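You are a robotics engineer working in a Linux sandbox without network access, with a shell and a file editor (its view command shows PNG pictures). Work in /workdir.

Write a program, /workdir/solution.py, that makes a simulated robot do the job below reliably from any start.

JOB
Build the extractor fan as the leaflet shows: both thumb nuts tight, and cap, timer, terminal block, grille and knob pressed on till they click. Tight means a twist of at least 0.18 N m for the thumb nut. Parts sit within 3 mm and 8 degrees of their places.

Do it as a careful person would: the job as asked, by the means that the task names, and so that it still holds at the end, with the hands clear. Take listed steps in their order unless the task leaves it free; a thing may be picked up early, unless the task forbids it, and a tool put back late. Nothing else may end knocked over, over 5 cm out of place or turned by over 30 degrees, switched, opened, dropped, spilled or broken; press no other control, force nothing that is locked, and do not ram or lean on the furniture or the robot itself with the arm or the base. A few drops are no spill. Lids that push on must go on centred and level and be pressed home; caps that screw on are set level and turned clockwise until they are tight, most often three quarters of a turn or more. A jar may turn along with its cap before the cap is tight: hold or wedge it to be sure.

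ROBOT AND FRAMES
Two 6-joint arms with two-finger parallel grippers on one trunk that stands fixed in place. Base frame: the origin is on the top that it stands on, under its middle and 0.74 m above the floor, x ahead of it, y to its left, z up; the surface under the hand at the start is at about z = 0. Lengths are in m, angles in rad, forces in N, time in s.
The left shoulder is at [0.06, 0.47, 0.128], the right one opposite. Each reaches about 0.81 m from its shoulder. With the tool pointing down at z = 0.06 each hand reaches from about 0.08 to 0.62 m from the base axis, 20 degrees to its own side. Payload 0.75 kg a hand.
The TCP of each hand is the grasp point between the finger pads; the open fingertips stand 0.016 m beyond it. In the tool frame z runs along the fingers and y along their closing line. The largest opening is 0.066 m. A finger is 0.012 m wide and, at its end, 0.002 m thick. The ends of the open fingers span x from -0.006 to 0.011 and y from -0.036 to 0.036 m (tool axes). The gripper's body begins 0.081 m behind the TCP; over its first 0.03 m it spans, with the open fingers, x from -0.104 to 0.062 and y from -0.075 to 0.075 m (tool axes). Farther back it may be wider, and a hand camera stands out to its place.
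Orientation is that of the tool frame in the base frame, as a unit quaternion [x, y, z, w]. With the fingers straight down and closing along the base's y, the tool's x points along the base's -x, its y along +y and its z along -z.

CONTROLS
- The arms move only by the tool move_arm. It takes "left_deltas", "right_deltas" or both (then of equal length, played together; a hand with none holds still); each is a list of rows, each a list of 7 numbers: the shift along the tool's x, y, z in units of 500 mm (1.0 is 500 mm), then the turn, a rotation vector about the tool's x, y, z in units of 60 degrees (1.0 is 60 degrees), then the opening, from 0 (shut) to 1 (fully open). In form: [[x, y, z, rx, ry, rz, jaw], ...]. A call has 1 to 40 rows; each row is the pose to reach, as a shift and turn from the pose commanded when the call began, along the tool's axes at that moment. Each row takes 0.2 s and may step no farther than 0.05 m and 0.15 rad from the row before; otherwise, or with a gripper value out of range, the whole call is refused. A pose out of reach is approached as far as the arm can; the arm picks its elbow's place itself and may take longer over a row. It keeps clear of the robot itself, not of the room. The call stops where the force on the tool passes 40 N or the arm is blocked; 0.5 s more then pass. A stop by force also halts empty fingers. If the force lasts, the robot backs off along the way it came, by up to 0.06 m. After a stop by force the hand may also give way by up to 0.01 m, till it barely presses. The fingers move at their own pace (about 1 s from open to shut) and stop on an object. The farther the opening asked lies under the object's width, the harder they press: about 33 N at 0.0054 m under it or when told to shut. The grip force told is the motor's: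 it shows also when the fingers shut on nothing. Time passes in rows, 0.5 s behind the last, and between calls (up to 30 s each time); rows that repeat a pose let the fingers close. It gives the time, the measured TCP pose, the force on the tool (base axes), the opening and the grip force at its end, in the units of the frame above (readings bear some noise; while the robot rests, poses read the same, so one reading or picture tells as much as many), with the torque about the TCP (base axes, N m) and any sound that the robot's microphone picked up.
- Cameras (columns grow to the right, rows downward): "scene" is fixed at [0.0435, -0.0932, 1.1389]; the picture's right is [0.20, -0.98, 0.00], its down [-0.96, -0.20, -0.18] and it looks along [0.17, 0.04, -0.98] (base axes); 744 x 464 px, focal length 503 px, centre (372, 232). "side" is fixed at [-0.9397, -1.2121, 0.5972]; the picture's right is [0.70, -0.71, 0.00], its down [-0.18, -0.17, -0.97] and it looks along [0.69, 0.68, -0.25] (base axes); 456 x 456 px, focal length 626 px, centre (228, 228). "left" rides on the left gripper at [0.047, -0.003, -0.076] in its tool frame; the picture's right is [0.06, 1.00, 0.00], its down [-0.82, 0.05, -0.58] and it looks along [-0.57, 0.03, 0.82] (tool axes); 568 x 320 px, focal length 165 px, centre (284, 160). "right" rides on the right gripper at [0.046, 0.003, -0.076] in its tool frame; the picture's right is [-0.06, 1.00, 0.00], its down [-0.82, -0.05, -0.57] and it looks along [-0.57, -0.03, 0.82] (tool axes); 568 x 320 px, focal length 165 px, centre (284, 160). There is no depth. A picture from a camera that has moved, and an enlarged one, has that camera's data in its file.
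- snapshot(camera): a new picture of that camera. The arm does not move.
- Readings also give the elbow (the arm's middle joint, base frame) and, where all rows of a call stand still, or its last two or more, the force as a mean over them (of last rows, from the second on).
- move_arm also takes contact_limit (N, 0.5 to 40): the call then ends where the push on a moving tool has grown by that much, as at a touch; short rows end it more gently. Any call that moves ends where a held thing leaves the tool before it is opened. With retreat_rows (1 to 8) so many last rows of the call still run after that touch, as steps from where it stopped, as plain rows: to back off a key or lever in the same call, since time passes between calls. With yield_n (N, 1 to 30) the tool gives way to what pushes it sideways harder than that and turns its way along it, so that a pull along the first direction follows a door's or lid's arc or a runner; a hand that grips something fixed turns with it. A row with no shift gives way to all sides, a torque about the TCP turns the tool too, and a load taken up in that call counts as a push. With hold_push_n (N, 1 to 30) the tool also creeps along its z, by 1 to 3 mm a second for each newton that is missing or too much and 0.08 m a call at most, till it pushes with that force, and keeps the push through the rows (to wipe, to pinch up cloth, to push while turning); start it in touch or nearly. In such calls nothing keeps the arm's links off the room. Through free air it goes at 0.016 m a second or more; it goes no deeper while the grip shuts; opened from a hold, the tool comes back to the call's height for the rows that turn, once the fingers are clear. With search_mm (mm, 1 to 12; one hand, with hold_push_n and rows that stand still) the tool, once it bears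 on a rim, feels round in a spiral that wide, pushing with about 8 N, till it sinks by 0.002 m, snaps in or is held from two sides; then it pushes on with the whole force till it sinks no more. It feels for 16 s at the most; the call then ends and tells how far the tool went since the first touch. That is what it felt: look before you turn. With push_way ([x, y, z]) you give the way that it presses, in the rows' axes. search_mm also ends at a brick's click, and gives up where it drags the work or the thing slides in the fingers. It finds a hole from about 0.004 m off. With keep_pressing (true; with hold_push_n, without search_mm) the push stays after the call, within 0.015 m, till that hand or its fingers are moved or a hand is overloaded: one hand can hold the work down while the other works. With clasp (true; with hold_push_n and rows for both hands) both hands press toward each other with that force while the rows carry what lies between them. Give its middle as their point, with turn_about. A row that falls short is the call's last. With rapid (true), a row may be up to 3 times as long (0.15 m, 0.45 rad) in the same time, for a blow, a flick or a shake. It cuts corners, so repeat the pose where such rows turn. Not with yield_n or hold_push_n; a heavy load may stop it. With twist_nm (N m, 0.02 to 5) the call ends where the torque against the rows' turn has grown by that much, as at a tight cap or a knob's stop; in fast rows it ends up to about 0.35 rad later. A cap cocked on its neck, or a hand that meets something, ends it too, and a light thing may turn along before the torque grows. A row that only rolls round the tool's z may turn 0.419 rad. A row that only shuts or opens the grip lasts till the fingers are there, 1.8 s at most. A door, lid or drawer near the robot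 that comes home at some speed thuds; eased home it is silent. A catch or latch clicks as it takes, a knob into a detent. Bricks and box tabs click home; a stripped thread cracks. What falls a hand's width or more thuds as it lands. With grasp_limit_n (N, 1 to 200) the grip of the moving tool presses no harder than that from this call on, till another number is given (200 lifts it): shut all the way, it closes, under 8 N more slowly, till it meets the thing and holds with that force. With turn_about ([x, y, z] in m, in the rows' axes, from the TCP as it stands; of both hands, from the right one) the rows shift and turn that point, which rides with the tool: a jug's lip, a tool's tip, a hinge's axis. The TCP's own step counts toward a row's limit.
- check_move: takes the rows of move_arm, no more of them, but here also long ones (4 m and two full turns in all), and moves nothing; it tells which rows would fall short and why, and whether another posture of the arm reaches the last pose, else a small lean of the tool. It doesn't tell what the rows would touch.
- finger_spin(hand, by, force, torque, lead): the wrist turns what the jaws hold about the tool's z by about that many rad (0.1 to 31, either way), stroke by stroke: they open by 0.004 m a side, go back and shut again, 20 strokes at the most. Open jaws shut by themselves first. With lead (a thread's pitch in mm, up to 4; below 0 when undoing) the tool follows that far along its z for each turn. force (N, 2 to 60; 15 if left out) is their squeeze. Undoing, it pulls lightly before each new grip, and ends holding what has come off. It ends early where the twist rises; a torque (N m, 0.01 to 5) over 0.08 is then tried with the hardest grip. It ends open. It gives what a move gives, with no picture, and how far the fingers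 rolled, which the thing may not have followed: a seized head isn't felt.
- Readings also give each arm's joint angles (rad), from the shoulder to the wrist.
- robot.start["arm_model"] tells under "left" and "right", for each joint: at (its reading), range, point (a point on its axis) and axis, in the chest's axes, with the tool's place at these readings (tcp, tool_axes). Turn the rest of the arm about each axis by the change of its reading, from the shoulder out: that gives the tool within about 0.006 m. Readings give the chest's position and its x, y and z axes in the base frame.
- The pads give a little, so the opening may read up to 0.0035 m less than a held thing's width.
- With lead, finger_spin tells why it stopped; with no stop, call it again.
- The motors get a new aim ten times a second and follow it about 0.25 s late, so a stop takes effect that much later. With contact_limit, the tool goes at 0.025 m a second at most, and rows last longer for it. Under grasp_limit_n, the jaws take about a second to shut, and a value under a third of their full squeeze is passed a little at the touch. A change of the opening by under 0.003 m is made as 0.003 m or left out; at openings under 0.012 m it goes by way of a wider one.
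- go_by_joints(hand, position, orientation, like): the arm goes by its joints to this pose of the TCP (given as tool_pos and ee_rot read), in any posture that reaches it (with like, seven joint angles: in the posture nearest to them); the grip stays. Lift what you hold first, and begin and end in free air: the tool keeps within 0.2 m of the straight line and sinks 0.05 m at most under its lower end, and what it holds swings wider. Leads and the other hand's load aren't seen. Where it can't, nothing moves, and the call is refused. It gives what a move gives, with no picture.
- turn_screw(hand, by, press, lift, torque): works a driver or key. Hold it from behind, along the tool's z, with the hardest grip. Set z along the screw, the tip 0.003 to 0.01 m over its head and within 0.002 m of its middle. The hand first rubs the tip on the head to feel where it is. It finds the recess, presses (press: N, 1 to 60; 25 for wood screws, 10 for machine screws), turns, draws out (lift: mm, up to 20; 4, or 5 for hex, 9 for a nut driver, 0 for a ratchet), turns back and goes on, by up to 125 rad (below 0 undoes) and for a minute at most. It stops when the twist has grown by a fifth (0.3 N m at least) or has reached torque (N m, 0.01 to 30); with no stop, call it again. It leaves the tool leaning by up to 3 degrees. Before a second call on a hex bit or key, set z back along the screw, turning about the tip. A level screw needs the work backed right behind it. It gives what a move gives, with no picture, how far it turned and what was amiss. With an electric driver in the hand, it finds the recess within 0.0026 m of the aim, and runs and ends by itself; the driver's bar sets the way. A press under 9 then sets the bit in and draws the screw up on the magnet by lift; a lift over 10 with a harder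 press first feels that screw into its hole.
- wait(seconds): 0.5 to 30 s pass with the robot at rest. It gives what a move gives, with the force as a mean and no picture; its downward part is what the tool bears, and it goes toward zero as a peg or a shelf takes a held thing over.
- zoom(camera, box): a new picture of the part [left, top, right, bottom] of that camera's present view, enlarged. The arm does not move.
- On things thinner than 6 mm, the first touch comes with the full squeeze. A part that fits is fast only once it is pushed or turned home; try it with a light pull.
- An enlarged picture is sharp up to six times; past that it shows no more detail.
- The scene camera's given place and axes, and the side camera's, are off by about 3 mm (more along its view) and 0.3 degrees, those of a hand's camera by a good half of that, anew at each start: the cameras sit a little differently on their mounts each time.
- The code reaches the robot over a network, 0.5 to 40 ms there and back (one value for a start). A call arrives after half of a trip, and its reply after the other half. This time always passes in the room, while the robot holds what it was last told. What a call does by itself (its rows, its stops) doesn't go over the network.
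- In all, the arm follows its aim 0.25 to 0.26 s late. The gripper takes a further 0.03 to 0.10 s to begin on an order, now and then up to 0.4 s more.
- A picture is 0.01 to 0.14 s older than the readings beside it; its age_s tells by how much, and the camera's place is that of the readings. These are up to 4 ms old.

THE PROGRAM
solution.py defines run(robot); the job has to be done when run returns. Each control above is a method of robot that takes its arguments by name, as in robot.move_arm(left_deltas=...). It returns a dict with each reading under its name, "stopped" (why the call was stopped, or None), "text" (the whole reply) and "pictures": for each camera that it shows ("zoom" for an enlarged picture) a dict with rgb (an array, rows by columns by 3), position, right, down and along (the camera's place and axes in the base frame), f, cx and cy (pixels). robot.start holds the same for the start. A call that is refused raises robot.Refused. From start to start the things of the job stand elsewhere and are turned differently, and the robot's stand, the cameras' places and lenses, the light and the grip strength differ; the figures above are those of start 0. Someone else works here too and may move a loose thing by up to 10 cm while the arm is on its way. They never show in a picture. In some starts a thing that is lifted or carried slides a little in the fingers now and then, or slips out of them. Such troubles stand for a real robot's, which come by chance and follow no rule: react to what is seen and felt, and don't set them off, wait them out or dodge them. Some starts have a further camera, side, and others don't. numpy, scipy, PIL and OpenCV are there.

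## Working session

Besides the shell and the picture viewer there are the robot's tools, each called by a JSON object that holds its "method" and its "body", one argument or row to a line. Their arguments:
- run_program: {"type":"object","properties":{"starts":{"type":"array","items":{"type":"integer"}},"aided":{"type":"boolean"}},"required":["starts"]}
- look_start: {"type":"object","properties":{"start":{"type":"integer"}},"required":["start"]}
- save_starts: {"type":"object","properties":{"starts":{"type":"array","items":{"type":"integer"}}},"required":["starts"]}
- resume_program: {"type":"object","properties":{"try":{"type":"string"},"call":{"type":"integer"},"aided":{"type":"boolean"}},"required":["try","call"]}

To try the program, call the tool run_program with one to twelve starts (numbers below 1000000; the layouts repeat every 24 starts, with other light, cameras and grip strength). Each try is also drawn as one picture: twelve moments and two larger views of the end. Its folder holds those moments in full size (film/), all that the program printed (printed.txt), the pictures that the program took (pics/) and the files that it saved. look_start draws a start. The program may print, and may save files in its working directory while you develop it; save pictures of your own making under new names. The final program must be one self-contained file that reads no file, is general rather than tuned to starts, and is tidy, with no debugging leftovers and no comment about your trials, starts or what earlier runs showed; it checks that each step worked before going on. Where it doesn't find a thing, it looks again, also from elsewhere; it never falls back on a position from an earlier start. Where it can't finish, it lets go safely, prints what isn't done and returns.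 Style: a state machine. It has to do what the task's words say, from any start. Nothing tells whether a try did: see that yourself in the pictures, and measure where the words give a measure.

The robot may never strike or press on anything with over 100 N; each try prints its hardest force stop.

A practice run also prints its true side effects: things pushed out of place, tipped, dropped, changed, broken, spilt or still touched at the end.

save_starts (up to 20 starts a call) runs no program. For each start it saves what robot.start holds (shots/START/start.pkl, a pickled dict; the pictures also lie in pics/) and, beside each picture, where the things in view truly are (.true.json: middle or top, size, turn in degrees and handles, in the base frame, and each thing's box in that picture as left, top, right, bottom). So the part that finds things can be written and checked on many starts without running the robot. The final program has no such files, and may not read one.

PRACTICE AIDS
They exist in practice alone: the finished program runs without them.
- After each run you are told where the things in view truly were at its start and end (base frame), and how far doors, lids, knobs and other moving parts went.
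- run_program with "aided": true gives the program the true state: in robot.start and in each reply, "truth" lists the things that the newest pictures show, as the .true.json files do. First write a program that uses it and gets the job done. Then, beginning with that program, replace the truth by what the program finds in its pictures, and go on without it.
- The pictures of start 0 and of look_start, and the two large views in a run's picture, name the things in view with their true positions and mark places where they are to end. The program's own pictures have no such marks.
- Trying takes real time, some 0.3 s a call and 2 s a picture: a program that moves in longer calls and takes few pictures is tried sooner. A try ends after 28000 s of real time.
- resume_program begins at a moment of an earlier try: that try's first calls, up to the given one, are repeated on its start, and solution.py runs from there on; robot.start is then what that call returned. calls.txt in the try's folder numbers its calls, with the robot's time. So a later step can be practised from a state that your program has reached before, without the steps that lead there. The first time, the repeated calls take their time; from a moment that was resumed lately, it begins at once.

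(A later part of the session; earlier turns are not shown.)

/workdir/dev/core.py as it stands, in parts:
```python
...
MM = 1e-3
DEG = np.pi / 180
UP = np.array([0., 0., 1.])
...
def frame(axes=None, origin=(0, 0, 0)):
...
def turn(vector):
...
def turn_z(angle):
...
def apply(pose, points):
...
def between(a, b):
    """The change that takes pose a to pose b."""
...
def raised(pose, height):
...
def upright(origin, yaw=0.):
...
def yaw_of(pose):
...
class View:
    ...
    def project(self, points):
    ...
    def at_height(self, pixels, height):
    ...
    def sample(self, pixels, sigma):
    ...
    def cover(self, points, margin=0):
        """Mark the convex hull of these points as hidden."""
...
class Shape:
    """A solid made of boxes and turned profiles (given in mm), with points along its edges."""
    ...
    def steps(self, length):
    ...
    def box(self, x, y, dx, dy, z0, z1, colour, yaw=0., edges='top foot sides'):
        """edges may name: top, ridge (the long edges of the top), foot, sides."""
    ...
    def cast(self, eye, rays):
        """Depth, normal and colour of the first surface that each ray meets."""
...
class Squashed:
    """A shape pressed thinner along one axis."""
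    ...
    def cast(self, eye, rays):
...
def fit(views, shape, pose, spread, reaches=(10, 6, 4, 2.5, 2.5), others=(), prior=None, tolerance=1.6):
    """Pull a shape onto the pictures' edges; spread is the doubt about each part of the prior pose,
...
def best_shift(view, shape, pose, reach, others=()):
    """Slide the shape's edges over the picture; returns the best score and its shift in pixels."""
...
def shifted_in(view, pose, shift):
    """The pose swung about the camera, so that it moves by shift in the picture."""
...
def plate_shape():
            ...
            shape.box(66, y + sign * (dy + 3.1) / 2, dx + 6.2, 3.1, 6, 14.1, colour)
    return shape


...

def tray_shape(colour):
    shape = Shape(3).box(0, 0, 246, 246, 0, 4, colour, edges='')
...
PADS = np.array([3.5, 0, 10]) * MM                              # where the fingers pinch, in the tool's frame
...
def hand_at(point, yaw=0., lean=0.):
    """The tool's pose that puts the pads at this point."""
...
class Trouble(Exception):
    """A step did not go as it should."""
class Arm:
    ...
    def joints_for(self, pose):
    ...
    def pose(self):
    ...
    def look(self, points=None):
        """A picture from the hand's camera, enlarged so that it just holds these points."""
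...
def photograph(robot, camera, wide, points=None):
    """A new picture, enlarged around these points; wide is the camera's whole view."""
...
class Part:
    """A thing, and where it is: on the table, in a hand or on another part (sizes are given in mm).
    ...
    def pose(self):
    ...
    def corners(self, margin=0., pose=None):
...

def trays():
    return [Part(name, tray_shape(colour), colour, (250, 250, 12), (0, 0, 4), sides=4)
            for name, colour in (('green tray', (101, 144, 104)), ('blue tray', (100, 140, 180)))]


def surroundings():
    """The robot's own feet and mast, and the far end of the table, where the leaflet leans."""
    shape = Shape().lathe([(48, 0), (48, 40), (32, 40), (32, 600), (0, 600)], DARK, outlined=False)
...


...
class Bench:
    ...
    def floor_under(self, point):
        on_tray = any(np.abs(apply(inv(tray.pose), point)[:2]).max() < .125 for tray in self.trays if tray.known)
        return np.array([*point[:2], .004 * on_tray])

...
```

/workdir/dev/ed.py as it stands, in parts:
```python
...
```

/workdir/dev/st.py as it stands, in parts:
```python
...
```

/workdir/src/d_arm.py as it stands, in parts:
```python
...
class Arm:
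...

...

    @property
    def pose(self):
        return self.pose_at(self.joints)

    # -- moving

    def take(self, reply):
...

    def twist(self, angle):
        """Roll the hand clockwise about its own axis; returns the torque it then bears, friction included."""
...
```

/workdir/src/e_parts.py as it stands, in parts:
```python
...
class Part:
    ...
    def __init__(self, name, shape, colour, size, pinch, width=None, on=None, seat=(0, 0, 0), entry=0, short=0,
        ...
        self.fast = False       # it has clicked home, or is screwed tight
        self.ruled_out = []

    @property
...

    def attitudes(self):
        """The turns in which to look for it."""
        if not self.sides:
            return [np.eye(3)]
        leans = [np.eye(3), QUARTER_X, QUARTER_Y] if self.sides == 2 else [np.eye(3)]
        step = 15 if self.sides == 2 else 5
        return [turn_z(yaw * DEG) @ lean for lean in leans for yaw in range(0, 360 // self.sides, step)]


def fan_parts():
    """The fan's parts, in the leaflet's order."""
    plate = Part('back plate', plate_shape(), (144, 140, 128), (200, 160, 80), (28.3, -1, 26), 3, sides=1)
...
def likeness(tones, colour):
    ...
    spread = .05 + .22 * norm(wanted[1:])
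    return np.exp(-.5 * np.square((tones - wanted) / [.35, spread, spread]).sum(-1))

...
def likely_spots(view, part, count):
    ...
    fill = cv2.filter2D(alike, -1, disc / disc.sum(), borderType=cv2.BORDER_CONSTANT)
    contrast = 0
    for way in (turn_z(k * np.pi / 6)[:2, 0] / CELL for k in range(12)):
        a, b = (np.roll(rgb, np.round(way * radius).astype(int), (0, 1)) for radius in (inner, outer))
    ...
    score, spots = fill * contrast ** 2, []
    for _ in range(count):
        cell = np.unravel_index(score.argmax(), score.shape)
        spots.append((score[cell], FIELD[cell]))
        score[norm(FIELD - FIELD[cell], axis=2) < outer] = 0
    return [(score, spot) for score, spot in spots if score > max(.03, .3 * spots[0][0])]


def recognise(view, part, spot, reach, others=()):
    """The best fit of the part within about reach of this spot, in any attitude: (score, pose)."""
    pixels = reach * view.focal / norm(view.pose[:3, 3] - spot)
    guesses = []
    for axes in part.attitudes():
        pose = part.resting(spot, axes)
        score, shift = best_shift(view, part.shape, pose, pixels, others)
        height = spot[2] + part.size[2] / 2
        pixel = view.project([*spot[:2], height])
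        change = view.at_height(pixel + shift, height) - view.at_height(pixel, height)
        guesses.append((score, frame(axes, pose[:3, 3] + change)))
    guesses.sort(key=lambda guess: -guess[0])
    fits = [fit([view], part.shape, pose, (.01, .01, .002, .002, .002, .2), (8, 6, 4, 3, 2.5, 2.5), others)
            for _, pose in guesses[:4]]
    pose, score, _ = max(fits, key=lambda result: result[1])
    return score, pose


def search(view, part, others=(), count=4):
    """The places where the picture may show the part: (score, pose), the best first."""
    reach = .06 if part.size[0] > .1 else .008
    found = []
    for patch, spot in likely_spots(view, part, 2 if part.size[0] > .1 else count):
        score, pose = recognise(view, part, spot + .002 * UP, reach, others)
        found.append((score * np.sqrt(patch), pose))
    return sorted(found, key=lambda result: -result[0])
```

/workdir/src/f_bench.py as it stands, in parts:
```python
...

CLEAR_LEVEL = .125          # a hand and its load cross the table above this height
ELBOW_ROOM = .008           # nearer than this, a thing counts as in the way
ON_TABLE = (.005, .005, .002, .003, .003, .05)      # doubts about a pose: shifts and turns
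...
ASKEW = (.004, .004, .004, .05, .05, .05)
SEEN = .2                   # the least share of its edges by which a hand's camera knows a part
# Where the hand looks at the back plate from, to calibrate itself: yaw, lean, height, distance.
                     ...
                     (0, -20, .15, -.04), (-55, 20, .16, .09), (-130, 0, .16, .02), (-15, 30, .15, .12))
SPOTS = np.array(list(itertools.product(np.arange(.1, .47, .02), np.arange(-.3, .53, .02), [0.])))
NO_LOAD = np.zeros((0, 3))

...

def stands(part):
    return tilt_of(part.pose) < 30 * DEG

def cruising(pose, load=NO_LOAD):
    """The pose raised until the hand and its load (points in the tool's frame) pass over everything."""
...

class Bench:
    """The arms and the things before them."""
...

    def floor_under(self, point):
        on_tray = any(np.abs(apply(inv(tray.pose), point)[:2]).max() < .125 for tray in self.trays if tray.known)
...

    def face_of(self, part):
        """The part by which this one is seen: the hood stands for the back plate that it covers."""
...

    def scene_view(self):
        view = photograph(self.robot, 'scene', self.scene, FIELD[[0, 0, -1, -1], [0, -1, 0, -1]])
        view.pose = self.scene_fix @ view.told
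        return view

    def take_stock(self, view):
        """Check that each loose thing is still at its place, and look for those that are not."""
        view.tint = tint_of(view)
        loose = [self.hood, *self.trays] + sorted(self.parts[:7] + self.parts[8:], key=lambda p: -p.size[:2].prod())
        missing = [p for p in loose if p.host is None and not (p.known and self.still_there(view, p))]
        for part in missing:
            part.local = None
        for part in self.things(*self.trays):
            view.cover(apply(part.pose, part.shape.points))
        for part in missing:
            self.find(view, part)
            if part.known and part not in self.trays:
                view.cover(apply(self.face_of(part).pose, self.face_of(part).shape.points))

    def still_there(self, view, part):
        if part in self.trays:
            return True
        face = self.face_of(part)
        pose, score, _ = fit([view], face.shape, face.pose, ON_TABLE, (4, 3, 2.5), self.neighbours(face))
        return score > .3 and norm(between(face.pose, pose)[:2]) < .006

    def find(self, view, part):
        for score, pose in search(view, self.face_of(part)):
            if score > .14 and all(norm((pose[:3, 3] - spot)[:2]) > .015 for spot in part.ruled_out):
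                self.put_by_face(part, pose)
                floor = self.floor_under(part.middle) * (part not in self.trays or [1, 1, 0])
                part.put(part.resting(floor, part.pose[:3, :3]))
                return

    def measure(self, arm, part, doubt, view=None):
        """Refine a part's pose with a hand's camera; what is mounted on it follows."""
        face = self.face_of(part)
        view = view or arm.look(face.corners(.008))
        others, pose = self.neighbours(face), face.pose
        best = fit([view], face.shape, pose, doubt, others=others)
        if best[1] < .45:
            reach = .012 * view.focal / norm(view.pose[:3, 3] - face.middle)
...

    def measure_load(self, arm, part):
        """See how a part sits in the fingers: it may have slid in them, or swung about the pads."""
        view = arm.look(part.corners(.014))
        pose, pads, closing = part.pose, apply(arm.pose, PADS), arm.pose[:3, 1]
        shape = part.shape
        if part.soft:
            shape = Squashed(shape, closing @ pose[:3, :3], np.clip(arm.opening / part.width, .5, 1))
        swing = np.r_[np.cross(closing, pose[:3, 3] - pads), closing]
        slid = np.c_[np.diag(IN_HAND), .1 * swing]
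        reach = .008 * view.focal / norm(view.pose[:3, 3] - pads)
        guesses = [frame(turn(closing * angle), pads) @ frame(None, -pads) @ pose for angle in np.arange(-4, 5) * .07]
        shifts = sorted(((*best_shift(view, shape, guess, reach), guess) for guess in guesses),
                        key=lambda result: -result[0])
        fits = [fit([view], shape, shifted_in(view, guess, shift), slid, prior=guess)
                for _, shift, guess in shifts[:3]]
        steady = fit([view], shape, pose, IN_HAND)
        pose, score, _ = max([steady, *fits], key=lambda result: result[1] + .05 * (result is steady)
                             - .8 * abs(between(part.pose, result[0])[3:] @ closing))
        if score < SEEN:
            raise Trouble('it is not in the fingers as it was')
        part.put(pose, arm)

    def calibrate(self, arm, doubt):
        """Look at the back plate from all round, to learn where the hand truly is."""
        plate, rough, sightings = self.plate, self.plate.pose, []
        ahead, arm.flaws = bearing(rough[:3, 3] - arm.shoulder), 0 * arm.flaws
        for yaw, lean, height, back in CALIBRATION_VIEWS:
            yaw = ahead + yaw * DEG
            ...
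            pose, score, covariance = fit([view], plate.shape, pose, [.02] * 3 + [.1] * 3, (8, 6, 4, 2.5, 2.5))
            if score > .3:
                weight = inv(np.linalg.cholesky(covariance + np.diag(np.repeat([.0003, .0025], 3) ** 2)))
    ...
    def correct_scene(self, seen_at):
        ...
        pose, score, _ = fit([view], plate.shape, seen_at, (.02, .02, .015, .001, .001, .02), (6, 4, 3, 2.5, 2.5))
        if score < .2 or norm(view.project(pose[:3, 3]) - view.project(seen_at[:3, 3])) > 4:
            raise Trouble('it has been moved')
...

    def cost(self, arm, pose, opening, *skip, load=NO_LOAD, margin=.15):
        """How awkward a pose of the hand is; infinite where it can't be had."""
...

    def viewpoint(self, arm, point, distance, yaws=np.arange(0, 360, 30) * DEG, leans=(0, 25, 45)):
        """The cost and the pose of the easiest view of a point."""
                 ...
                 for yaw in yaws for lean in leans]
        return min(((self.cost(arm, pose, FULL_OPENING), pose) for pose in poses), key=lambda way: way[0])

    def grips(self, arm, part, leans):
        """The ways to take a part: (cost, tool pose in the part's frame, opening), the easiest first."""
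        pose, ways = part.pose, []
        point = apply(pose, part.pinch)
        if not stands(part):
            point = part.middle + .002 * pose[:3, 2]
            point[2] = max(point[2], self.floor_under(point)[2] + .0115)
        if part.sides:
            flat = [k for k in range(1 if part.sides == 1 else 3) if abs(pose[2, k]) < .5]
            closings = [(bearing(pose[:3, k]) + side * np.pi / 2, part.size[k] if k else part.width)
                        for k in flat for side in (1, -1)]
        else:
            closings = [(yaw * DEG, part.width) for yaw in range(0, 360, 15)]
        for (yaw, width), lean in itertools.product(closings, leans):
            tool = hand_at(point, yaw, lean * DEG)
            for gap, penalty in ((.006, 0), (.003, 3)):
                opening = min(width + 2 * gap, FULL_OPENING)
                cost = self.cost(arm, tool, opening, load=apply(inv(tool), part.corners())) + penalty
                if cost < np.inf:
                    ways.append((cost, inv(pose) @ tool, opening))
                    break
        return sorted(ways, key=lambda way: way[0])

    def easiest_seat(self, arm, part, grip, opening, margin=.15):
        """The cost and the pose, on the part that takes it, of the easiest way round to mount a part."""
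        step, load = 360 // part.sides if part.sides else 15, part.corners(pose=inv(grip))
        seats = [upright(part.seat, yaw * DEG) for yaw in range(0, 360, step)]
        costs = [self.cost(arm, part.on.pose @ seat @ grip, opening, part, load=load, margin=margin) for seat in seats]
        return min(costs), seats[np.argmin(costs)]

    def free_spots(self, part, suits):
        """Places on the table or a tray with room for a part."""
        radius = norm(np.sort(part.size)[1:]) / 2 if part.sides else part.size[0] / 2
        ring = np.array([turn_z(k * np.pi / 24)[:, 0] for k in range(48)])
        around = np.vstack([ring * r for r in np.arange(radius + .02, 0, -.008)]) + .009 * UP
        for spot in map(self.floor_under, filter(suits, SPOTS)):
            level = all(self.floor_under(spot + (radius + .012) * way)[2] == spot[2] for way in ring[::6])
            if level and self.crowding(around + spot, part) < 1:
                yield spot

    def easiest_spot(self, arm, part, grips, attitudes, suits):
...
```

View /workdir/pics/show.png

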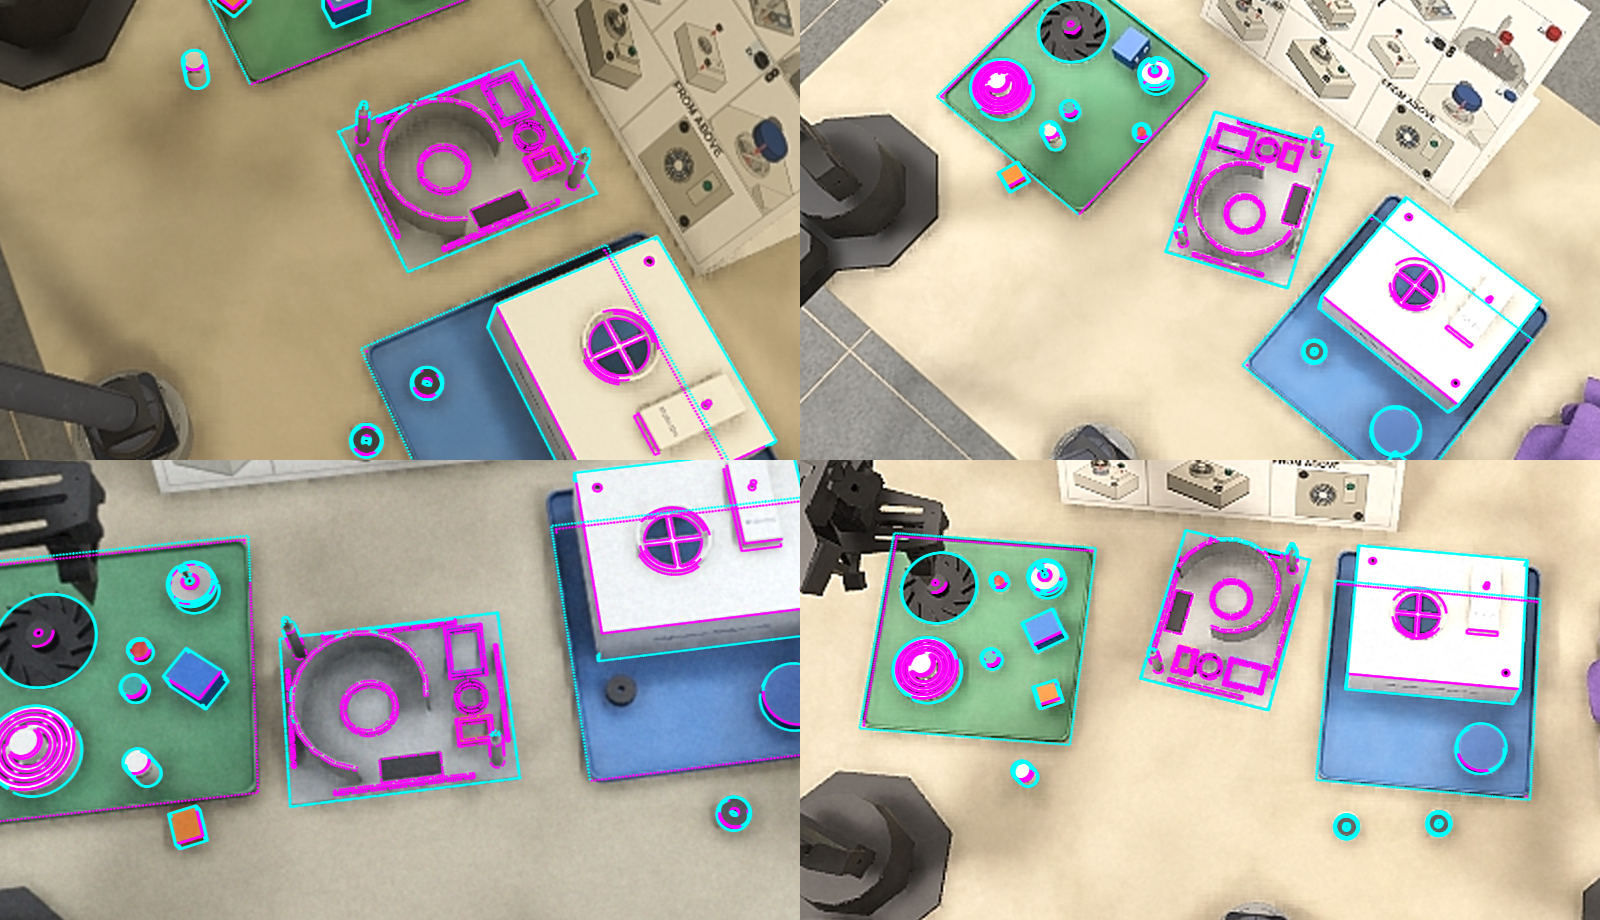

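```bash
cd /workdir && grep -rhoE '"name": "(blue|green) parts tray"[^}]*' shots/*/pics/*.true.json | grep -oE '(blue|green)|"size": \[[^]]*\]' | paste - - | sort | uniq -c; python - <<'P'
import sys,json; sys.path[:0]=['/workdir/dev']
from core import *
import core
class R0:
    class Refused(Exception): pass
_l=core.likely_spots
def ls(view,part,count):
    r=_l(view,part,count)
    if part.name in W:
        print(part.name,[('%.2f'%s,(p[:2]*1e3).round().tolist(),'%.2f'%recognise(view,part,p+.002*UP,.008)[0]) for s,p in _l(view,part,8)])
    return r
core.likely_spots=ls
for s,W in ((13,['timer']),(18,['thumb nut'])):
    r=R0(); r.start=pickle.load(open(f'/workdir/shots/{s}/start.pkl','rb')); B=Bench(r); B.take_stock(B.scene)
    T=json.load(open(f'/workdir/shots/{s}/pics/000_scene.true.json')); T=T if isinstance(T,list) else T['things']
    for t in T:
        if t['name'] in('timer module','thumb nut'):
            c=np.array(t['centre']); c[2]=t['foot_top_z'][1]; print(t['name'],t['centre'],B.scene.sample(B.scene.project(c)[None],.7).round(),B.scene.tint.round(2))
P
```

```text
     20 green	"size": [0.25, 0.25, 0.012]
timer [('0.16', [302.0, -70.0], '0.56'), ('0.15', [300.0, -116.0], '0.63'), ('0.15', [214.0, -284.0], '0.65'), ('0.14', [294.0, -284.0], '0.51'), ('0.14', [214.0, -236.0], '0.53'), ('0.12', [300.0, -164.0], '0.23'), ('0.12', [300.0, -218.0], '0.26'), ('0.12', [248.0, -284.0], '0.50')]
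timer module [0.43, 0.332, 0.017] [[146. 187. 254.]] [ 0.03 -0.03  0.09]
thumb nut [0.165, -0.214, 0.008] [[71. 69. 67.]] [ 0.03 -0.03  0.09]
thumb nut [0.272, -0.106, 0.012] [[82. 79. 77.]] [ 0.03 -0.03  0.09]
thumb nut [('0.58', [150.0, -174.0], '0.91'), ('0.47', [442.0, 534.0], '0.54'), ('0.45', [504.0, 534.0], '0.73'), ('0.43', [40.0, -376.0], '0.44'), ('0.43', [36.0, 552.0], '0.41'), ('0.41', [536.0, 608.0], '0.30'), ('0.39', [272.0, -94.0], '0.88'), ('0.36', [534.0, 546.0], '0.72')]
thumb nut [('0.47', [442.0, 534.0], '0.54'), ('0.45', [504.0, 534.0], '0.73'), ('0.43', [40.0, -376.0], '0.44'), ('0.43', [36.0, 552.0], '0.41'), ('0.41', [536.0, 608.0], '0.30'), ('0.39', [272.0, -94.0], '0.88'), ('0.36', [534.0, 546.0], '0.72'), ('0.33', [40.0, 370.0], '0.35')]
timer module [0.329, 0.279, 0.017] [[ 71. 124. 213.]] [-0.02 -0.04  0.1 ]
thumb nut [0.275, -0.094, 0.012] [[54. 57. 65.]] [-0.02 -0.04  0.1 ]
thumb nut [0.154, -0.174, 0.008] [[50. 49. 53.]] [-0.02 -0.04  0.1 ]
```

```bash
cd /workdir && python - <<'P'
import sys; sys.path[:0]=['/workdir/dev']
from ed import *
cut('src/c_shapes.py','def tray_shape','    return shape\n' if False else 'def tray_shape' if False else '\n    return shape',"""def tray_shape(length, colour):
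    shape = Shape(3).box(0, 0, length - 4, 246, 0, 4, colour, edges='')
    for sign in (1, -1):
        shape.box(sign * (length / 2 - 2), 0, 4, 250, 0, 12, colour, edges='ridge')
        shape.box(0, sign * 123, length, 4, 0, 12, colour, edges='ridge')""")
open('/workdir/src/c_shapes.py','a').write('\n\n')
cut('src/e_parts.py','def trays():','def surroundings','''def trays():
    return [Part(name, tray_shape(length, colour), colour, (length, 250, 12), (0, 0, 4), sides=sides)
            for name, length, colour, sides in (('green tray', 250, (101, 144, 104), 4),
                                                ('blue tray', 290, (100, 140, 180), 1))]


''')
sub('src/f_bench.py',"any(np.abs(apply(inv(tray.pose), point)[:2]).max() < .125 for tray in self.trays if tray.known)","any((np.abs(apply(inv(tray.pose), point)) < tray.size / 2)[:2].all()\n                      for tray in self.trays if tray.known)")
P
tail -12 src/c_shapes.py; ./mk.sh; python - <<'P'
import sys,json; sys.path[:0]=['/workdir/dev']
from core import *
class R0:
    class Refused(Exception): pass
for s in (0,3,5,7,13,18):
    r=R0(); r.start=pickle.load(open(f'/workdir/shots/{s}/start.pkl','rb')); B=Bench(r); v=B.scene; v.tint=tint_of(v)
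    B.find(v,B.hood); v.cover(apply(B.hood.pose,B.hood.shape.points)); t=B.trays[1]; B.find(v,t)
    o=[]
    for L in range(270,305,5):
        M,sc,_=fit([v],tray_shape(L,t.colour),t.pose,(.01,.01,.001,.001,.001,.02),tolerance=1); o.append('%d:%.2f'%(L,sc))
    print(s,mm(t.middle),round(yaw_of(t.pose)/DEG),o)
P
```

```text
    boss = [(14.5, 20.75, WHITE), (14.5, 33.2), (13, 35.5), (0, 35.5)]
    return Shape(.8).lathe([(37.9, 0), (37.9, 20.75)] + rings + boss, WHITE, soft=(7,))


def tray_shape(length, colour):
    shape = Shape(3).box(0, 0, length - 4, 246, 0, 4, colour, edges='')
    for sign in (1, -1):
        shape.box(sign * (length / 2 - 2), 0, 4, 250, 0, 12, colour, edges='ridge')
        shape.box(0, sign * 123, length, 4, 0, 12, colour, edges='ridge')
    return shape


0 [ 338.6 -178.9    6. ] -5 ['270:0.76', '275:0.76', '280:0.76', '285:0.77', '290:0.77', '295:0.73', '300:0.70']
3 [ 365.6 -171.2    6. ] 0 ['270:0.72', '275:0.72', '280:0.73', '285:0.72', '290:0.74', '295:0.71', '300:0.70']
5 [ 352.7 -177.1    6.1] 0 ['270:0.81', '275:0.81', '280:0.82', '285:0.84', '290:0.84', '295:0.83', '300:0.81']
7 [ 352.4 -169.5    6. ] 0 ['270:0.87', '275:0.86', '280:0.86', '285:0.86', '290:0.88', '295:0.87', '300:0.83']
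13 [ 346.1 -178.3    6. ] 0 ['270:0.87', '275:0.87', '280:0.88', '285:0.88', '290:0.90', '295:0.85', '300:0.82']
18 [ 340.6 -179.4    6. ] -179 ['270:0.67', '275:0.67', '280:0.68', '285:0.69', '290:0.67', '295:0.65', '300:0.64']
```

```bash
cd /workdir && grep "plan hood" runs/028_start1/trace.txt | head -1; python - <<'P'
import sys,time; sys.path[:0]=['/workdir/dev']
from st import *
S,_=pickle.load(open('runs/028_start1/states.pkl','rb')); c=[s[0] for s in S if s[1]=='plan'][-1]
J=job('028_start1',c,'plan'); p=J.part; print(mm(J.plate.pose[:3,3]),mm(p.pose[:3,3]),yaw_of(p.pose)/DEG)
for arm in J.arms:
  for cost,g,o in J.grips(arm,p,[0,20,-20,30,-30,40,-40]):
    T=p.on.pose@upright(p.seat)@g; load=p.corners(pose=inv(g))
    print(arm.side,round(cost,1),g[:3,2].round(2),arm.joints_for(p.pose@g).round(2),arm.joints_for(T).round(2),arm.joints_for(cruising(T,load)).round(2),J.easiest_seat(arm,p,g,o)[0])
P
```

```text
[3362] plan hood t=4965
[271.9 108.1  -0. ] [ 400.8 -129.5    4.5] -90.62961915010402
right 3.9 [ 0.  0. -1.] [ 0.69  0.42  1.47 -0.    1.29  0.75] [ 1.29  1.12  0.2  -0.    1.86  2.91] [ 1.29  0.95  0.2  -0.    2.03  2.91] inf
right 4.4 [ 0.    0.34 -0.94] [ 0.8   0.27  1.74 -0.32  0.94  1.03] [ 1.32  1.16  0.2  -0.11  2.15  2.9 ] [ 1.32  1.    0.2  -0.12  2.31  2.88] inf
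right 4.9 [ 0.    0.5  -0.87] [ 0.88  0.22  1.88 -0.59  0.81 -1.84] [ 1.33  1.2   0.2  -0.16  2.28 -0.26] [ 1.33  1.04  0.2  -0.18  2.44 -0.29] inf
right 4.9 [ 0.    0.34 -0.94] [ 0.82  0.26  1.76 -0.33  0.93 -2.09] [ 1.32  1.17  0.2  -0.1   2.15 -0.24] [ 1.32  1.01  0.2  -0.12  2.31 -0.26] inf
right 5.0 [ 0.    0.5  -0.87] [ 0.87  0.23  1.86 -0.58  0.82  1.28] [ 1.33  1.19  0.2  -0.16  2.29  2.88] [ 1.33  1.03  0.2  -0.19  2.45  2.85] inf
right 5.0 [ 0.    0.64 -0.77] [ 0.94  0.21  1.98 -0.92  0.75 -1.5 ] [ 1.34  1.23  0.2  -0.22  2.42 -0.29] [ 1.34  1.08  0.2  -0.26  2.57 -0.34] inf
right 5.4 [ 0.  0. -1.] [ 0.7   0.4   1.49 -0.01  1.28 -2.38] [ 1.29  1.12  0.2  -0.    1.85 -0.23] [ 1.29  0.95  0.2  -0.    2.03 -0.23] inf
right 5.9 [ 0.    0.64 -0.77] [ 0.93  0.21  1.96 -0.9   0.76  1.61] [ 1.34  1.23  0.2  -0.22  2.42  2.85] [ 1.34  1.07  0.2  -0.27  2.57  2.79] inf
```

```bash
cd /workdir && grep -n "not close" runs/028_start4/trace.txt | head -1; n=$(grep -n "not close" runs/028_start4/trace.txt | head -1 | cut -d: -f1); sed -n "$((n-16)),$((n+12))p" runs/028_start4/trace.txt | cut -c1-130;  python - <<'P'
import sys,time; sys.path[:0]=['/workdir/dev']
from show import *
import builtins,solution; print=builtins.print
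L=load('028_start2')
for i in (11,12):
    e=L[i]; v=unpack(e['view']); T=e['load']; pads=apply(T,PADS); cl=T[:3,1]; sh=P[0].shape; R=[]
    for drop in (0,.006,.012,.018):
        for a in np.arange(-4,5)*.07:
            g=raised(frame(turn(cl*a),pads)@frame(None,-pads)@e['before'],-drop)
            s,sf=best_shift(v,sh,g,.008*v.focal/.1); R.append((s,drop,a,shifted_in(v,g,sf)))
    R.sort(key=lambda r:-r[0])
    for s,d,a,g in R[:3]:
        M,sc,_=solution._fit([v],sh,g,(.005,.005,.005,.1,.1,.1)); c=between(e['before'],M)
        print(i,'%.2f'%s,d,round(a,2),'%.2f'%sc,mm(np.r_[T[:3,:3].T@(apply(M@inv(e['before']),pads)-pads),T[:3,:3].T@c[3:]]))
P
```

```text
9049:terminal block: the fingers did not close on it
    grip 0.023 28.0
    load 3631 terminal block 0.81 (0.83) [-0.5  1.5  1.3  0.  -0.2 -0.3]
[14121] relay terminal block t=19819
    load 3632 terminal block 0.87 (0.85) [-0.2  0.3 -0.1  0.  -0.1 -0.2]
    load 3633 terminal block 0.62 (0.77) [-0.1 -0.2  2.1 -0.   1.6  0.4]
    settle 2 [-0.4 -0.5 -0.1  0.1 -0.2  0.1]
    push 1.9 1.5 [ 0.4 -0.2 -0.8 -0.  -0.1  0. ]  [1.2, -1.2, 4.0]
[14131] inspect terminal block t=19831
    rec 3634 terminal block 0.71 [-0.7  0.3  9. ] tilt 89
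[14133] find_top terminal block t=19834
    see 3635 terminal block 0.55 [ 0.4 -0.1 -0.7 -0.1 -0.1  0.5]
[14135] plan terminal block t=19838
[14135] pick terminal block t=19838
    see 3636 terminal block 0.49 [-0.5  0.3  0.6  0.   0.1 -0.2]
    settle 6 [-0.6 -1.  -0.3  0.  -0.3 -0. ]
    grip 0.0148 27.9
terminal block: the fingers did not close on it
[14144] recover terminal block t=19853
[14146] survey terminal block t=19855
    stock 3637 []
[14148] inspect terminal block t=19859
    rec 3638 terminal block 0.68 [ 1.7 -1.1 12.5] tilt 90
[14150] find_top terminal block t=19864
    see 3639 terminal block 0.58 [ 0.4 -0.1 -0.3 -0.1 -0.1  0.4]
[14152] plan terminal block t=19868
[14152] pick terminal block t=19868
    see 3640 terminal block 0.47 [-0.2  0.3  0.2  0.   0.1 -0.4]
    settle 3 [-0.5 -0.2  0.  -0.3  0.   0.1]
    grip 0.0148 28.1
11 0.55 0.018 -0.14 0.90 [-0.  -0.6 22.1  1.6 -0.5 -0.5]
11 0.53 0.018 -0.07 0.90 [-0.  -0.6 22.1  1.6 -0.4 -0.5]
11 0.51 0.018 0.0 0.90 [-0.  -0.6 22.1  1.6 -0.4 -0.5]
12 0.57 0.018 -0.14 0.90 [ 0.1  0.1 21.9  0.4 -0.5 -0.4]
12 0.54 0.018 -0.21 0.90 [ 0.1  0.1 21.9  0.4 -0.6 -0.4]
12 0.54 0.018 -0.07 0.90 [ 0.1  0.2 21.9  0.4 -0.5 -0.4]
```

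```bash
cd /workdir && cp -r src /tmp/src_028 && python - <<'P'
import sys; sys.path[:0]=['/workdir/dev']
from ed import *
# ---- arm
sub('src/d_arm.py','''    # -- moving
''','''    def hulls(self):
        """Sets of points whose convex hulls hold the foot, the links and the hand."""
        foot, corners = self.shoulder * [1, 1, 0], np.array(list(itertools.product((-.035, .035), repeat=3)))
        ends = [foot, *self.chain(self.joints)[2][1:4]]
        return [foot + [turn_z(k * np.pi / 6) @ [.105, 0, .02] for k in range(12)],
                *(np.vstack([a + corners, b + corners]) for a, b in zip(ends, ends[1:])),
                apply(self.pose, hand_points(FULL_OPENING))]

    def drawn_in(self, pose, margin):
        """The pose, shifted toward the shoulder by as little as brings it within reach, or None."""
        way = (self.shoulder - pose[:3, 3]) * [1, 1, 0]
        poses = (frame(None, way / norm(way) * pull) @ pose for pull in np.arange(0, .061, .01))
        return next((pose for pose in poses if self.reaches(pose, margin)), None)

    # -- moving
''')
sub('src/d_arm.py','''    def twist(self''','''    def lower_to_touch(self, depth):
        """Go down in short steps, by depth at the most, until the tool lags as something bears it."""
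        start = self.pose[2, 3]
        for asked in np.arange(.003, depth + .003, .003):
            self.push(.003, 0)
            if asked - (start - self.pose[2, 3]) > .0045:
                break

    def twist(self''')
# ---- parts
cut('src/e_parts.py','    def attitudes(self):','def fan_parts','''    def attitudes(self):
        """The turns in which to look for it, in a list for each face that it may rest on."""
        if not self.sides:
            lying = [turn_z(yaw * DEG) @ QUARTER_X for yaw in range(0, 360, 20)]
            return [[np.eye(3)]] + [lying] * (self.upset and self.size[0] < .05)
        leans = [np.eye(3), QUARTER_X, QUARTER_Y] if self.sides == 2 else [np.eye(3)]
        step = 15 if self.sides == 2 else 5
        return [[turn_z(yaw * DEG) @ lean for yaw in range(0, 360 // self.sides, step)] for lean in leans]


''')
sub('src/e_parts.py','''        self.ruled_out = []
''','''        self.upset = False      # it has been lost from sight, so it may have fallen over
        self.ruled_out = []     # places where it seemed to be, but was not
''')
sub('src/e_parts.py','''    @property
    def middle(self):''','''    def lose(self):
        self.host = self.local = None
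        self.upset = True

    @property
    def middle(self):''')
sub('src/e_parts.py','[.35, spread, spread]','[.45, spread, spread]')
cut('src/e_parts.py','    contrast = 0\n','    for _ in range(count)','''    steps = []
    for way in (turn_z(k * np.pi / 6)[:2, 0] / CELL for k in range(12)):
        a, b = (np.roll(rgb, np.round(way * radius).astype(int), (0, 1)) for radius in (inner, outer))
        step = np.abs(a - b).sum(-1) / ((a + b).sum(-1) / 2 + 180)
        steps.append(step / (step + .06))
    score, spots = fill * np.sort(steps, 0)[:7].mean(0) ** 2, []
''')
sub('src/e_parts.py','if score > max(.03, .3 * spots[0][0])]','if score > max(.015, .25 * spots[0][0])]')
s=open('/workdir/src/e_parts.py').read(); s=s[:s.index('def recognise')]+'''def recognise(view, part, spot, reach, others=()):
    """Fits of the part within about reach of this spot, one for each face that it may rest on.

    Returns a list of (score, pose), the best first."""
    pixels, fits = reach * view.focal / norm(view.pose[:3, 3] - spot), []
    for turns in part.attitudes():
        guesses = []
        for axes in turns:
            pose = part.resting(spot, axes)
            score, shift = best_shift(view, part.shape, pose, pixels, others)
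            height = spot[2] + part.size[2] / 2
            pixel = view.project([*spot[:2], height])
            change = view.at_height(pixel + shift, height) - view.at_height(pixel, height)
            guesses.append((score, frame(axes, pose[:3, 3] + change)))
        tries = [fit([view], part.shape, pose, (.01, .01, .002, .002, .002, .2), (8, 6, 4, 3, 2.5, 2.5), others)
                 for _, pose in best_first(guesses)[:2 if part.sides == 2 else 4]]
        fits.append(best_first([(score, pose) for pose, score, _ in tries])[0])
    return best_first(fits)


def search(view, part, floor_under, others=()):
    """The places where the picture may show the part: (score, pose), the best first."""
    count, reach = (2, .06) if part.size[0] > .1 else (5, .008)
    found = []
    for patch, spot in likely_spots(view, part, count):
        score, pose = recognise(view, part, floor_under(spot), reach, others)[0]
        found.append((score * np.sqrt(patch), pose))
    return best_first(found)


def best_first(results):
    return sorted(results, key=lambda result: -result[0])


'''
open('/workdir/src/e_parts.py','w').write(s)
P
sed -n '/^def likely_spots/,/^def recognise/p' src/e_parts.py | head -12
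```

```text
def likely_spots(view, part, count):
    """Where the picture shows a patch of the part's size and colour: (score, spot), the best first."""
    sizes = np.sort(part.size)[1:] if part.sides == 2 else part.size[:2]
    inner = min(sizes) / 2 - .003
    outer = (norm(sizes) if part.sides else sizes[0]) / 2 + .003
    pixels = view.project(FIELD + (part.pinch[2] + .005) * UP)
    rgb = view.sample(pixels, .7)
    seen = view.shows(pixels.reshape(-1, 2)).reshape(rgb.shape[:2])
    alike = (likeness(tone(rgb) - view.tint, part.colour) * seen).astype('f4')
    disc = cv2.getStructuringElement(cv2.MORPH_ELLIPSE, (2 * int(inner / CELL) + 1,) * 2)
    fill = cv2.filter2D(alike, -1, disc / disc.sum(), borderType=cv2.BORDER_CONSTANT)
    steps = []
```

```bash
cd /workdir && python - <<'P'
import sys; sys.path[:0]=['/workdir/dev']
from ed import *
sub('src/e_parts.py','''def likely_spots(view, part, count):
    """Where the picture shows a patch of the part's size and colour: (score, spot), the best first."""
''','''def likely_spots(view, part, ground, count):
    """Where on the ground the picture shows a patch of the part's size and colour: (score, spot)."""
''')
sub('src/e_parts.py','view.project(FIELD + (part.pinch','view.project(ground + (part.pinch')
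sub('src/e_parts.py','spots.append((score[cell], FIELD[cell]))','spots.append((score[cell], ground[cell]))')
sub('src/e_parts.py','def search(view, part, floor_under, others=()):','def search(view, part, ground, others=()):')
sub('src/e_parts.py','likely_spots(view, part, count):\n        score, pose = recognise(view, part, floor_under(spot), reach','likely_spots(view, part, ground, count):\n        score, pose = recognise(view, part, spot, reach')
sub('src/e_parts.py','def likely_spots(','''def colour_match(view, part, pose):
    """How like the part's colour the picture is where the part would show."""
    corners = view.project(apply(pose, part.shape.points[::7]))
    inside = corners.mean(0) + np.vstack([share * (corners - corners.mean(0)) for share in (.3, .5, .7)])
    return np.percentile(likeness(tone(view.sample(inside, .7)) - tint_of(view), part.colour), 75)


def likely_spots(''')

B='src/f_bench.py'
cut(B,'CLEAR_LEVEL = ','ELBOW_ROOM','HEADROOM = .025             # a hand and its load cross the table this far above the tallest thing\n')
sub(B,'SEEN = .2                   #','SEEN = .4                   #')
sub(B,'NO_LOAD = ','RING = np.array([turn_z(k * np.pi / 24)[:, 0] for k in range(48)])\nNO_LOAD = ')
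cut(B,'def cruising(','class Bench','')
cut(B,'    def floor_under(','    def face_of','''    def floor_under(self, points, *skip):
        """These points, set on what lies there: the table, a tray, or the fan."""
        flat, eye = np.reshape(points, (-1, 3)) * [1, 1, 0], 50 * UP
        for part in self.things(*skip):
            if part in (self.plate, self.hood, *self.trays) or isinstance(part.host, Part):
                local = apply(inv(part.pose), flat) * [1, 1, 0]
                over = (np.abs(local) < part.size / 2).all(1)
                height = part.pose[2, 3] + eye[2] * (1 - part.shape.cast(eye, local[over] - eye)[0])
                flat[over, 2] = np.maximum(flat[over, 2], height)
        return flat.reshape(np.shape(points))

    def floor_of(self, part):
        """The spot that a part rests on."""
        if part in self.trays or part is self.plate:
            return part.middle * [1, 1, 0]
        heights = self.floor_under(part.middle + .008 * RING, part)[:, 2]
        return np.array([*part.middle[:2], np.median(heights)])

''')
cut(B,'    def scene_view(self):','    def measure(self','''    def scene_view(self):
        view = photograph(self.robot, 'scene', self.scene, FIELD[[0, 0, -1, -1], [0, -1, 0, -1]])
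        view.pose = self.scene_fix @ view.told
        for hull in self.left.hulls() + self.right.hulls():
            view.cover(hull)
        return view

    def take_stock(self, view):
        """Check that each loose thing is still at its place, and look for those that are not."""
        loose = [self.hood, *self.trays] + sorted(self.parts[:7] + self.parts[8:], key=lambda p: -p.size[:2].prod())
        missing = [p for p in loose if p.host is None and not (p.known and self.still_there(view, p))]
        if self.plate in missing and self.plate.known:
            missing.remove(self.plate)
            self.find(view, self.plate)
        for part in missing:
            part.local = None
        for part in self.things(*self.trays):
            view.cover(apply(part.pose, part.shape.points))
        for part in missing:
            if self.find(view, part) and part not in self.trays:
                view.cover(apply(self.face_of(part).pose, self.face_of(part).shape.points))

    def still_there(self, view, part):
        if part in self.trays:
            return True
        face = self.face_of(part)
        pose, score, _ = fit([view], face.shape, face.pose, ON_TABLE, (4, 3, 2.5), self.neighbours(face))
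        return score > .42 and norm(between(face.pose, pose)[:2]) < .007

    def find(self, view, part):
        """Look for a part all over a picture; tells whether it seems to be there."""
        face, view.tint = self.face_of(part), tint_of(view)
        ground = FIELD + .002 * UP
        if part.size[0] < .1:
            ground[..., 2] = cv2.medianBlur(self.floor_under(FIELD)[..., 2].astype('f4'), 5)
        taken = part.ruled_out + [apply(nut.on.pose, nut.seat) for nut in self.nuts if nut.fast]
        for score, pose in search(view, face, ground):
            if score > .15 and all(norm((pose[:3, 3] - spot)[:2]) > .015 for spot in taken):
                self.put_by_face(part, pose)
                part.put(part.resting(self.floor_of(part), part.pose[:3, :3]))
                return True
        return False

''')
sub(B,'if best[1] < .45:','if best[1] < .6:')
cut(B,'    def measure_load(','    def calibrate','''    def measure_load(self, arm, part):
        """See how a part sits in the fingers: it may have slid in them, or swung about the pads."""
        view = arm.look(part.corners(.014))
        pose, pads, closing = part.pose, apply(arm.pose, PADS), arm.pose[:3, 1]
        shape = part.shape
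        if part.soft:
            shape = Squashed(shape, closing @ pose[:3, :3], np.clip(arm.opening / part.width, .5, 1))
        swing = np.r_[np.cross(closing, pose[:3, 3] - pads), closing]
        slid = np.c_[np.diag(IN_HAND), .1 * swing]
        reach = .008 * view.focal / norm(view.pose[:3, 3] - pads)
        steady, score, _ = fit([view], shape, pose, IN_HAND)
        fits = [(score + .05, score, steady)]
        for sinkings in ((0,), (.008, .016, .024)):
            guesses = [raised(frame(turn(closing * angle), pads) @ frame(None, -pads) @ pose, -sinking)
                       for angle in np.arange(-4, 5) * .07 for sinking in sinkings]
            for _, shift, guess in best_first([(*best_shift(view, shape, g, reach), g) for g in guesses])[:3]:
                found, score, _ = fit([view], shape, shifted_in(view, guess, shift), slid, prior=guess)
                change = between(pose, found)
                fits.append((score - .8 * abs(change[3:] @ closing) - 5 * abs(change[2]), score, found))
            if best_first(fits)[0][0] > .55:
                break
        _, score, found = best_first(fits)[0]
        if score < SEEN:
            raise Trouble('it is not in the fingers as it was')
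        part.put(found, arm)

''')
sub(B,'            if score > .3:','            if score > .42:')
sub(B,'if score < .2 or norm(view','if score < .3 or norm(view')
cut(B,'    def cost(self','    def viewpoint','''    def cruising(self, pose, load=NO_LOAD):
        """The pose raised until the hand and its load (points in the tool's frame) pass over everything."""
        tops = [p.pose[2, 3] + p.size[2] for p in self.things() if not isinstance(p.host, Arm)]
        lowest = (np.vstack([hand_points(FULL_OPENING), load]) @ pose[2, :3]).min() + pose[2, 3]
        return raised(pose, max(max(*tops, .08, .08) + HEADROOM - lowest, 0))

    def cost(self, arm, pose, opening, *skip, load=NO_LOAD, margin=.15):
        """How awkward a pose of the hand is; infinite where it can't be had."""
        strain = arm.strain(pose, margin)
        if strain == np.inf or not arm.reaches(self.cruising(pose, load), margin):
            return np.inf
        return strain + self.crowding(apply(pose, hand_points(round(opening, 3))), *skip)

''')
s=open('/workdir/'+B).read(); s=s[:s.index('    def grips(')]+'''    def grips(self, arm, part, leans):
        """The ways to take a part: (cost, tool pose in the part's frame, opening), the easiest first."""
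        pose, ways = part.pose, []
        point = apply(pose, part.pinch)
        if not stands(part):
            point = apply(pose, min(part.pinch[2], part.size[2] / 2 + .002) * UP)
            point[2] = max(point[2], self.floor_of(part)[2] + .0115)
        if part.sides:
            flat = [k for k in range(1 if part.sides == 1 else 3) if abs(pose[2, k]) < .5]
            closings = [(bearing(pose[:3, k]) + side * np.pi / 2, part.size[k] if k else part.width)
                        for k in flat for side in (1, -1)]
        elif stands(part):
            closings = [(yaw * DEG, part.width) for yaw in range(0, 360, 15)]
        else:
            closings = [(bearing(side * pose[:3, 2]), part.width) for side in (1, -1)]
        for (yaw, width), lean in itertools.product(closings, leans):
            tool = hand_at(point, yaw, lean * DEG)
            if arm.drawn_in(self.cruising(tool, apply(inv(tool), part.corners())), .15) is None:
                continue
            for gap, penalty in ((.006, 0), (.003, 3)):
                opening = min(width + 2 * gap, FULL_OPENING)
                cost = self.cost(arm, tool, opening) + penalty
                if cost < np.inf:
                    ways.append((cost, inv(pose) @ tool, opening))
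                    break
        return easiest_first(ways)

    def easiest_seat(self, arm, part, grip, opening, margin=.15):
        """The cost and the pose, on the part that takes it, of the easiest way round to mount a part."""
        step, load = 360 // part.sides if part.sides else 15, part.corners(pose=inv(grip))
        seats = [upright(part.seat, yaw * DEG) for yaw in range(0, 360, step)]
        return easiest_first([(self.cost(arm, part.on.pose @ seat @ grip, opening, part, load=load, margin=margin), seat)
                              for seat in seats])[0]

    def way_to_seat(self, part, arms):
        """The easiest way to take a standing part straight to its seat: (arm, grip, opening) or None."""
        lean_sets = [[0]] if part in self.nuts else [[0], [20, -20, 25, -25, 30, -30]]
        for leans, arm in itertools.product(lean_sets, arms):
            ways, seat_costs = [], {}
            for cost, grip, opening in self.grips(arm, part, leans):
                kind = grip.tobytes() if part.sides else round(grip[2, 0], 2)
                if kind not in seat_costs:
                    seat_costs[kind] = self.easiest_seat(arm, part, grip, opening)[0]
                ways.append((cost + seat_costs[kind], grip, opening))
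            if ways and easiest_first(ways)[0][0] < np.inf:
                return arm, *easiest_first(ways)[0][1:]
        return None

    def leads_on(self, part, pose):
        """Whether the left hand could mount the part from this pose, or at least stand it up."""
        before = part.pose
        part.put(pose)
        if stands(part):
            good = self.way_to_seat(part, [self.left]) is not None
        else:
            good = any(cost < 9 and grip[2, 2] < STEEP for cost, grip, _ in self.grips(self.left, part, TIPPING_LEANS))
        part.put(before)
        return good

    def free_spots(self, part):
        """Places on the table or a tray, handy for the left arm, with room for a part."""
        radius = norm(np.sort(part.size)[1:]) / 2 if part.sides or not stands(part) else part.size[0] / 2
        around = np.vstack([RING * r for r in np.arange(radius + .02, 0, -.008)]) + .009 * UP
        span = norm((SPOTS - self.left.shoulder)[:, :2], axis=1)
        floors = self.floor_under(SPOTS[(span > .27) & (span < .53), None] + (radius + .012) * RING[::6], part)
        level = floors[(np.ptp(floors[..., 2], axis=1) < MM) & (floors[:, 0, 2] < .005)].mean(1)
        return [spot for spot in level if self.crowding(around + spot, part) < 1]

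    def way_to_spot(self, arm, part, attitudes):
        """The easiest way to set a part down in one of these attitudes, so that it can go on from there.

        Returns (arm, grip, opening, pose) or None."""
        grips = [way for way in self.grips(arm, part, (0, 25, *TIPPING_LEANS))
                 if any((axes @ way[1][:3, 2])[2] < STEEP for axes in attitudes)][:4]
        ways = []
        for spot, axes in itertools.product(self.free_spots(part) if grips else [], attitudes):
            pose, effort = part.resting(spot, axes), 2 * norm(spot - part.middle)
            ways += [(effort + cost + arm.strain(pose @ grip), grip, opening, pose)
                     for cost, grip, opening in grips if (pose @ grip)[2, 2] < STEEP]
        ways = [(least + self.cost(arm, pose @ grip, opening, part) - arm.strain(pose @ grip), grip, opening, pose)
                for least, grip, opening, pose in easiest_first(ways)[:1200] if least < np.inf]
        tried = []
        for cost, grip, opening, pose in easiest_first(ways):
            alike = any(np.abs(pose - other)[:3, 3 if stands(part) and not part.sides else 2:].max() < .03
                        for other in tried) if False else False
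            if cost < np.inf and self.leads_on(part, pose):
                return arm, grip, opening, pose
        return None
'''
s=s[:s.index('        tried = []\n')]+'''        return next(((arm, grip, opening, pose) for cost, grip, opening, pose in easiest_first(ways)[:300]
                     if cost < np.inf and self.leads_on(part, pose)), None)
'''
s=s.replace("max(max(*tops, .08, .08) + HEADROOM","max(max([.08, *tops]) + HEADROOM")
s=s.replace("def stands(part):","def easiest_first(ways):\n    return sorted(ways, key=lambda way: way[0])\n\n\ndef stands(part):")
s=s.replace("SPOTS = np","TIPPING_LEANS = (-40, -35, -30, 50, 55, 60)         # leans of a grip that can tip a part by a quarter turn\nSTEEP = -.45                # the fingers point down at least this much\nSPOTS = np")
s=s.replace("return min(((self.cost(arm, pose, FULL_OPENING), pose) for pose in poses), key=lambda way: way[0])","return easiest_first([(self.cost(arm, pose, FULL_OPENING), pose) for pose in poses])[0]")
open('/workdir/'+B,'w').write(s)
P
```

```text
(no output)
```

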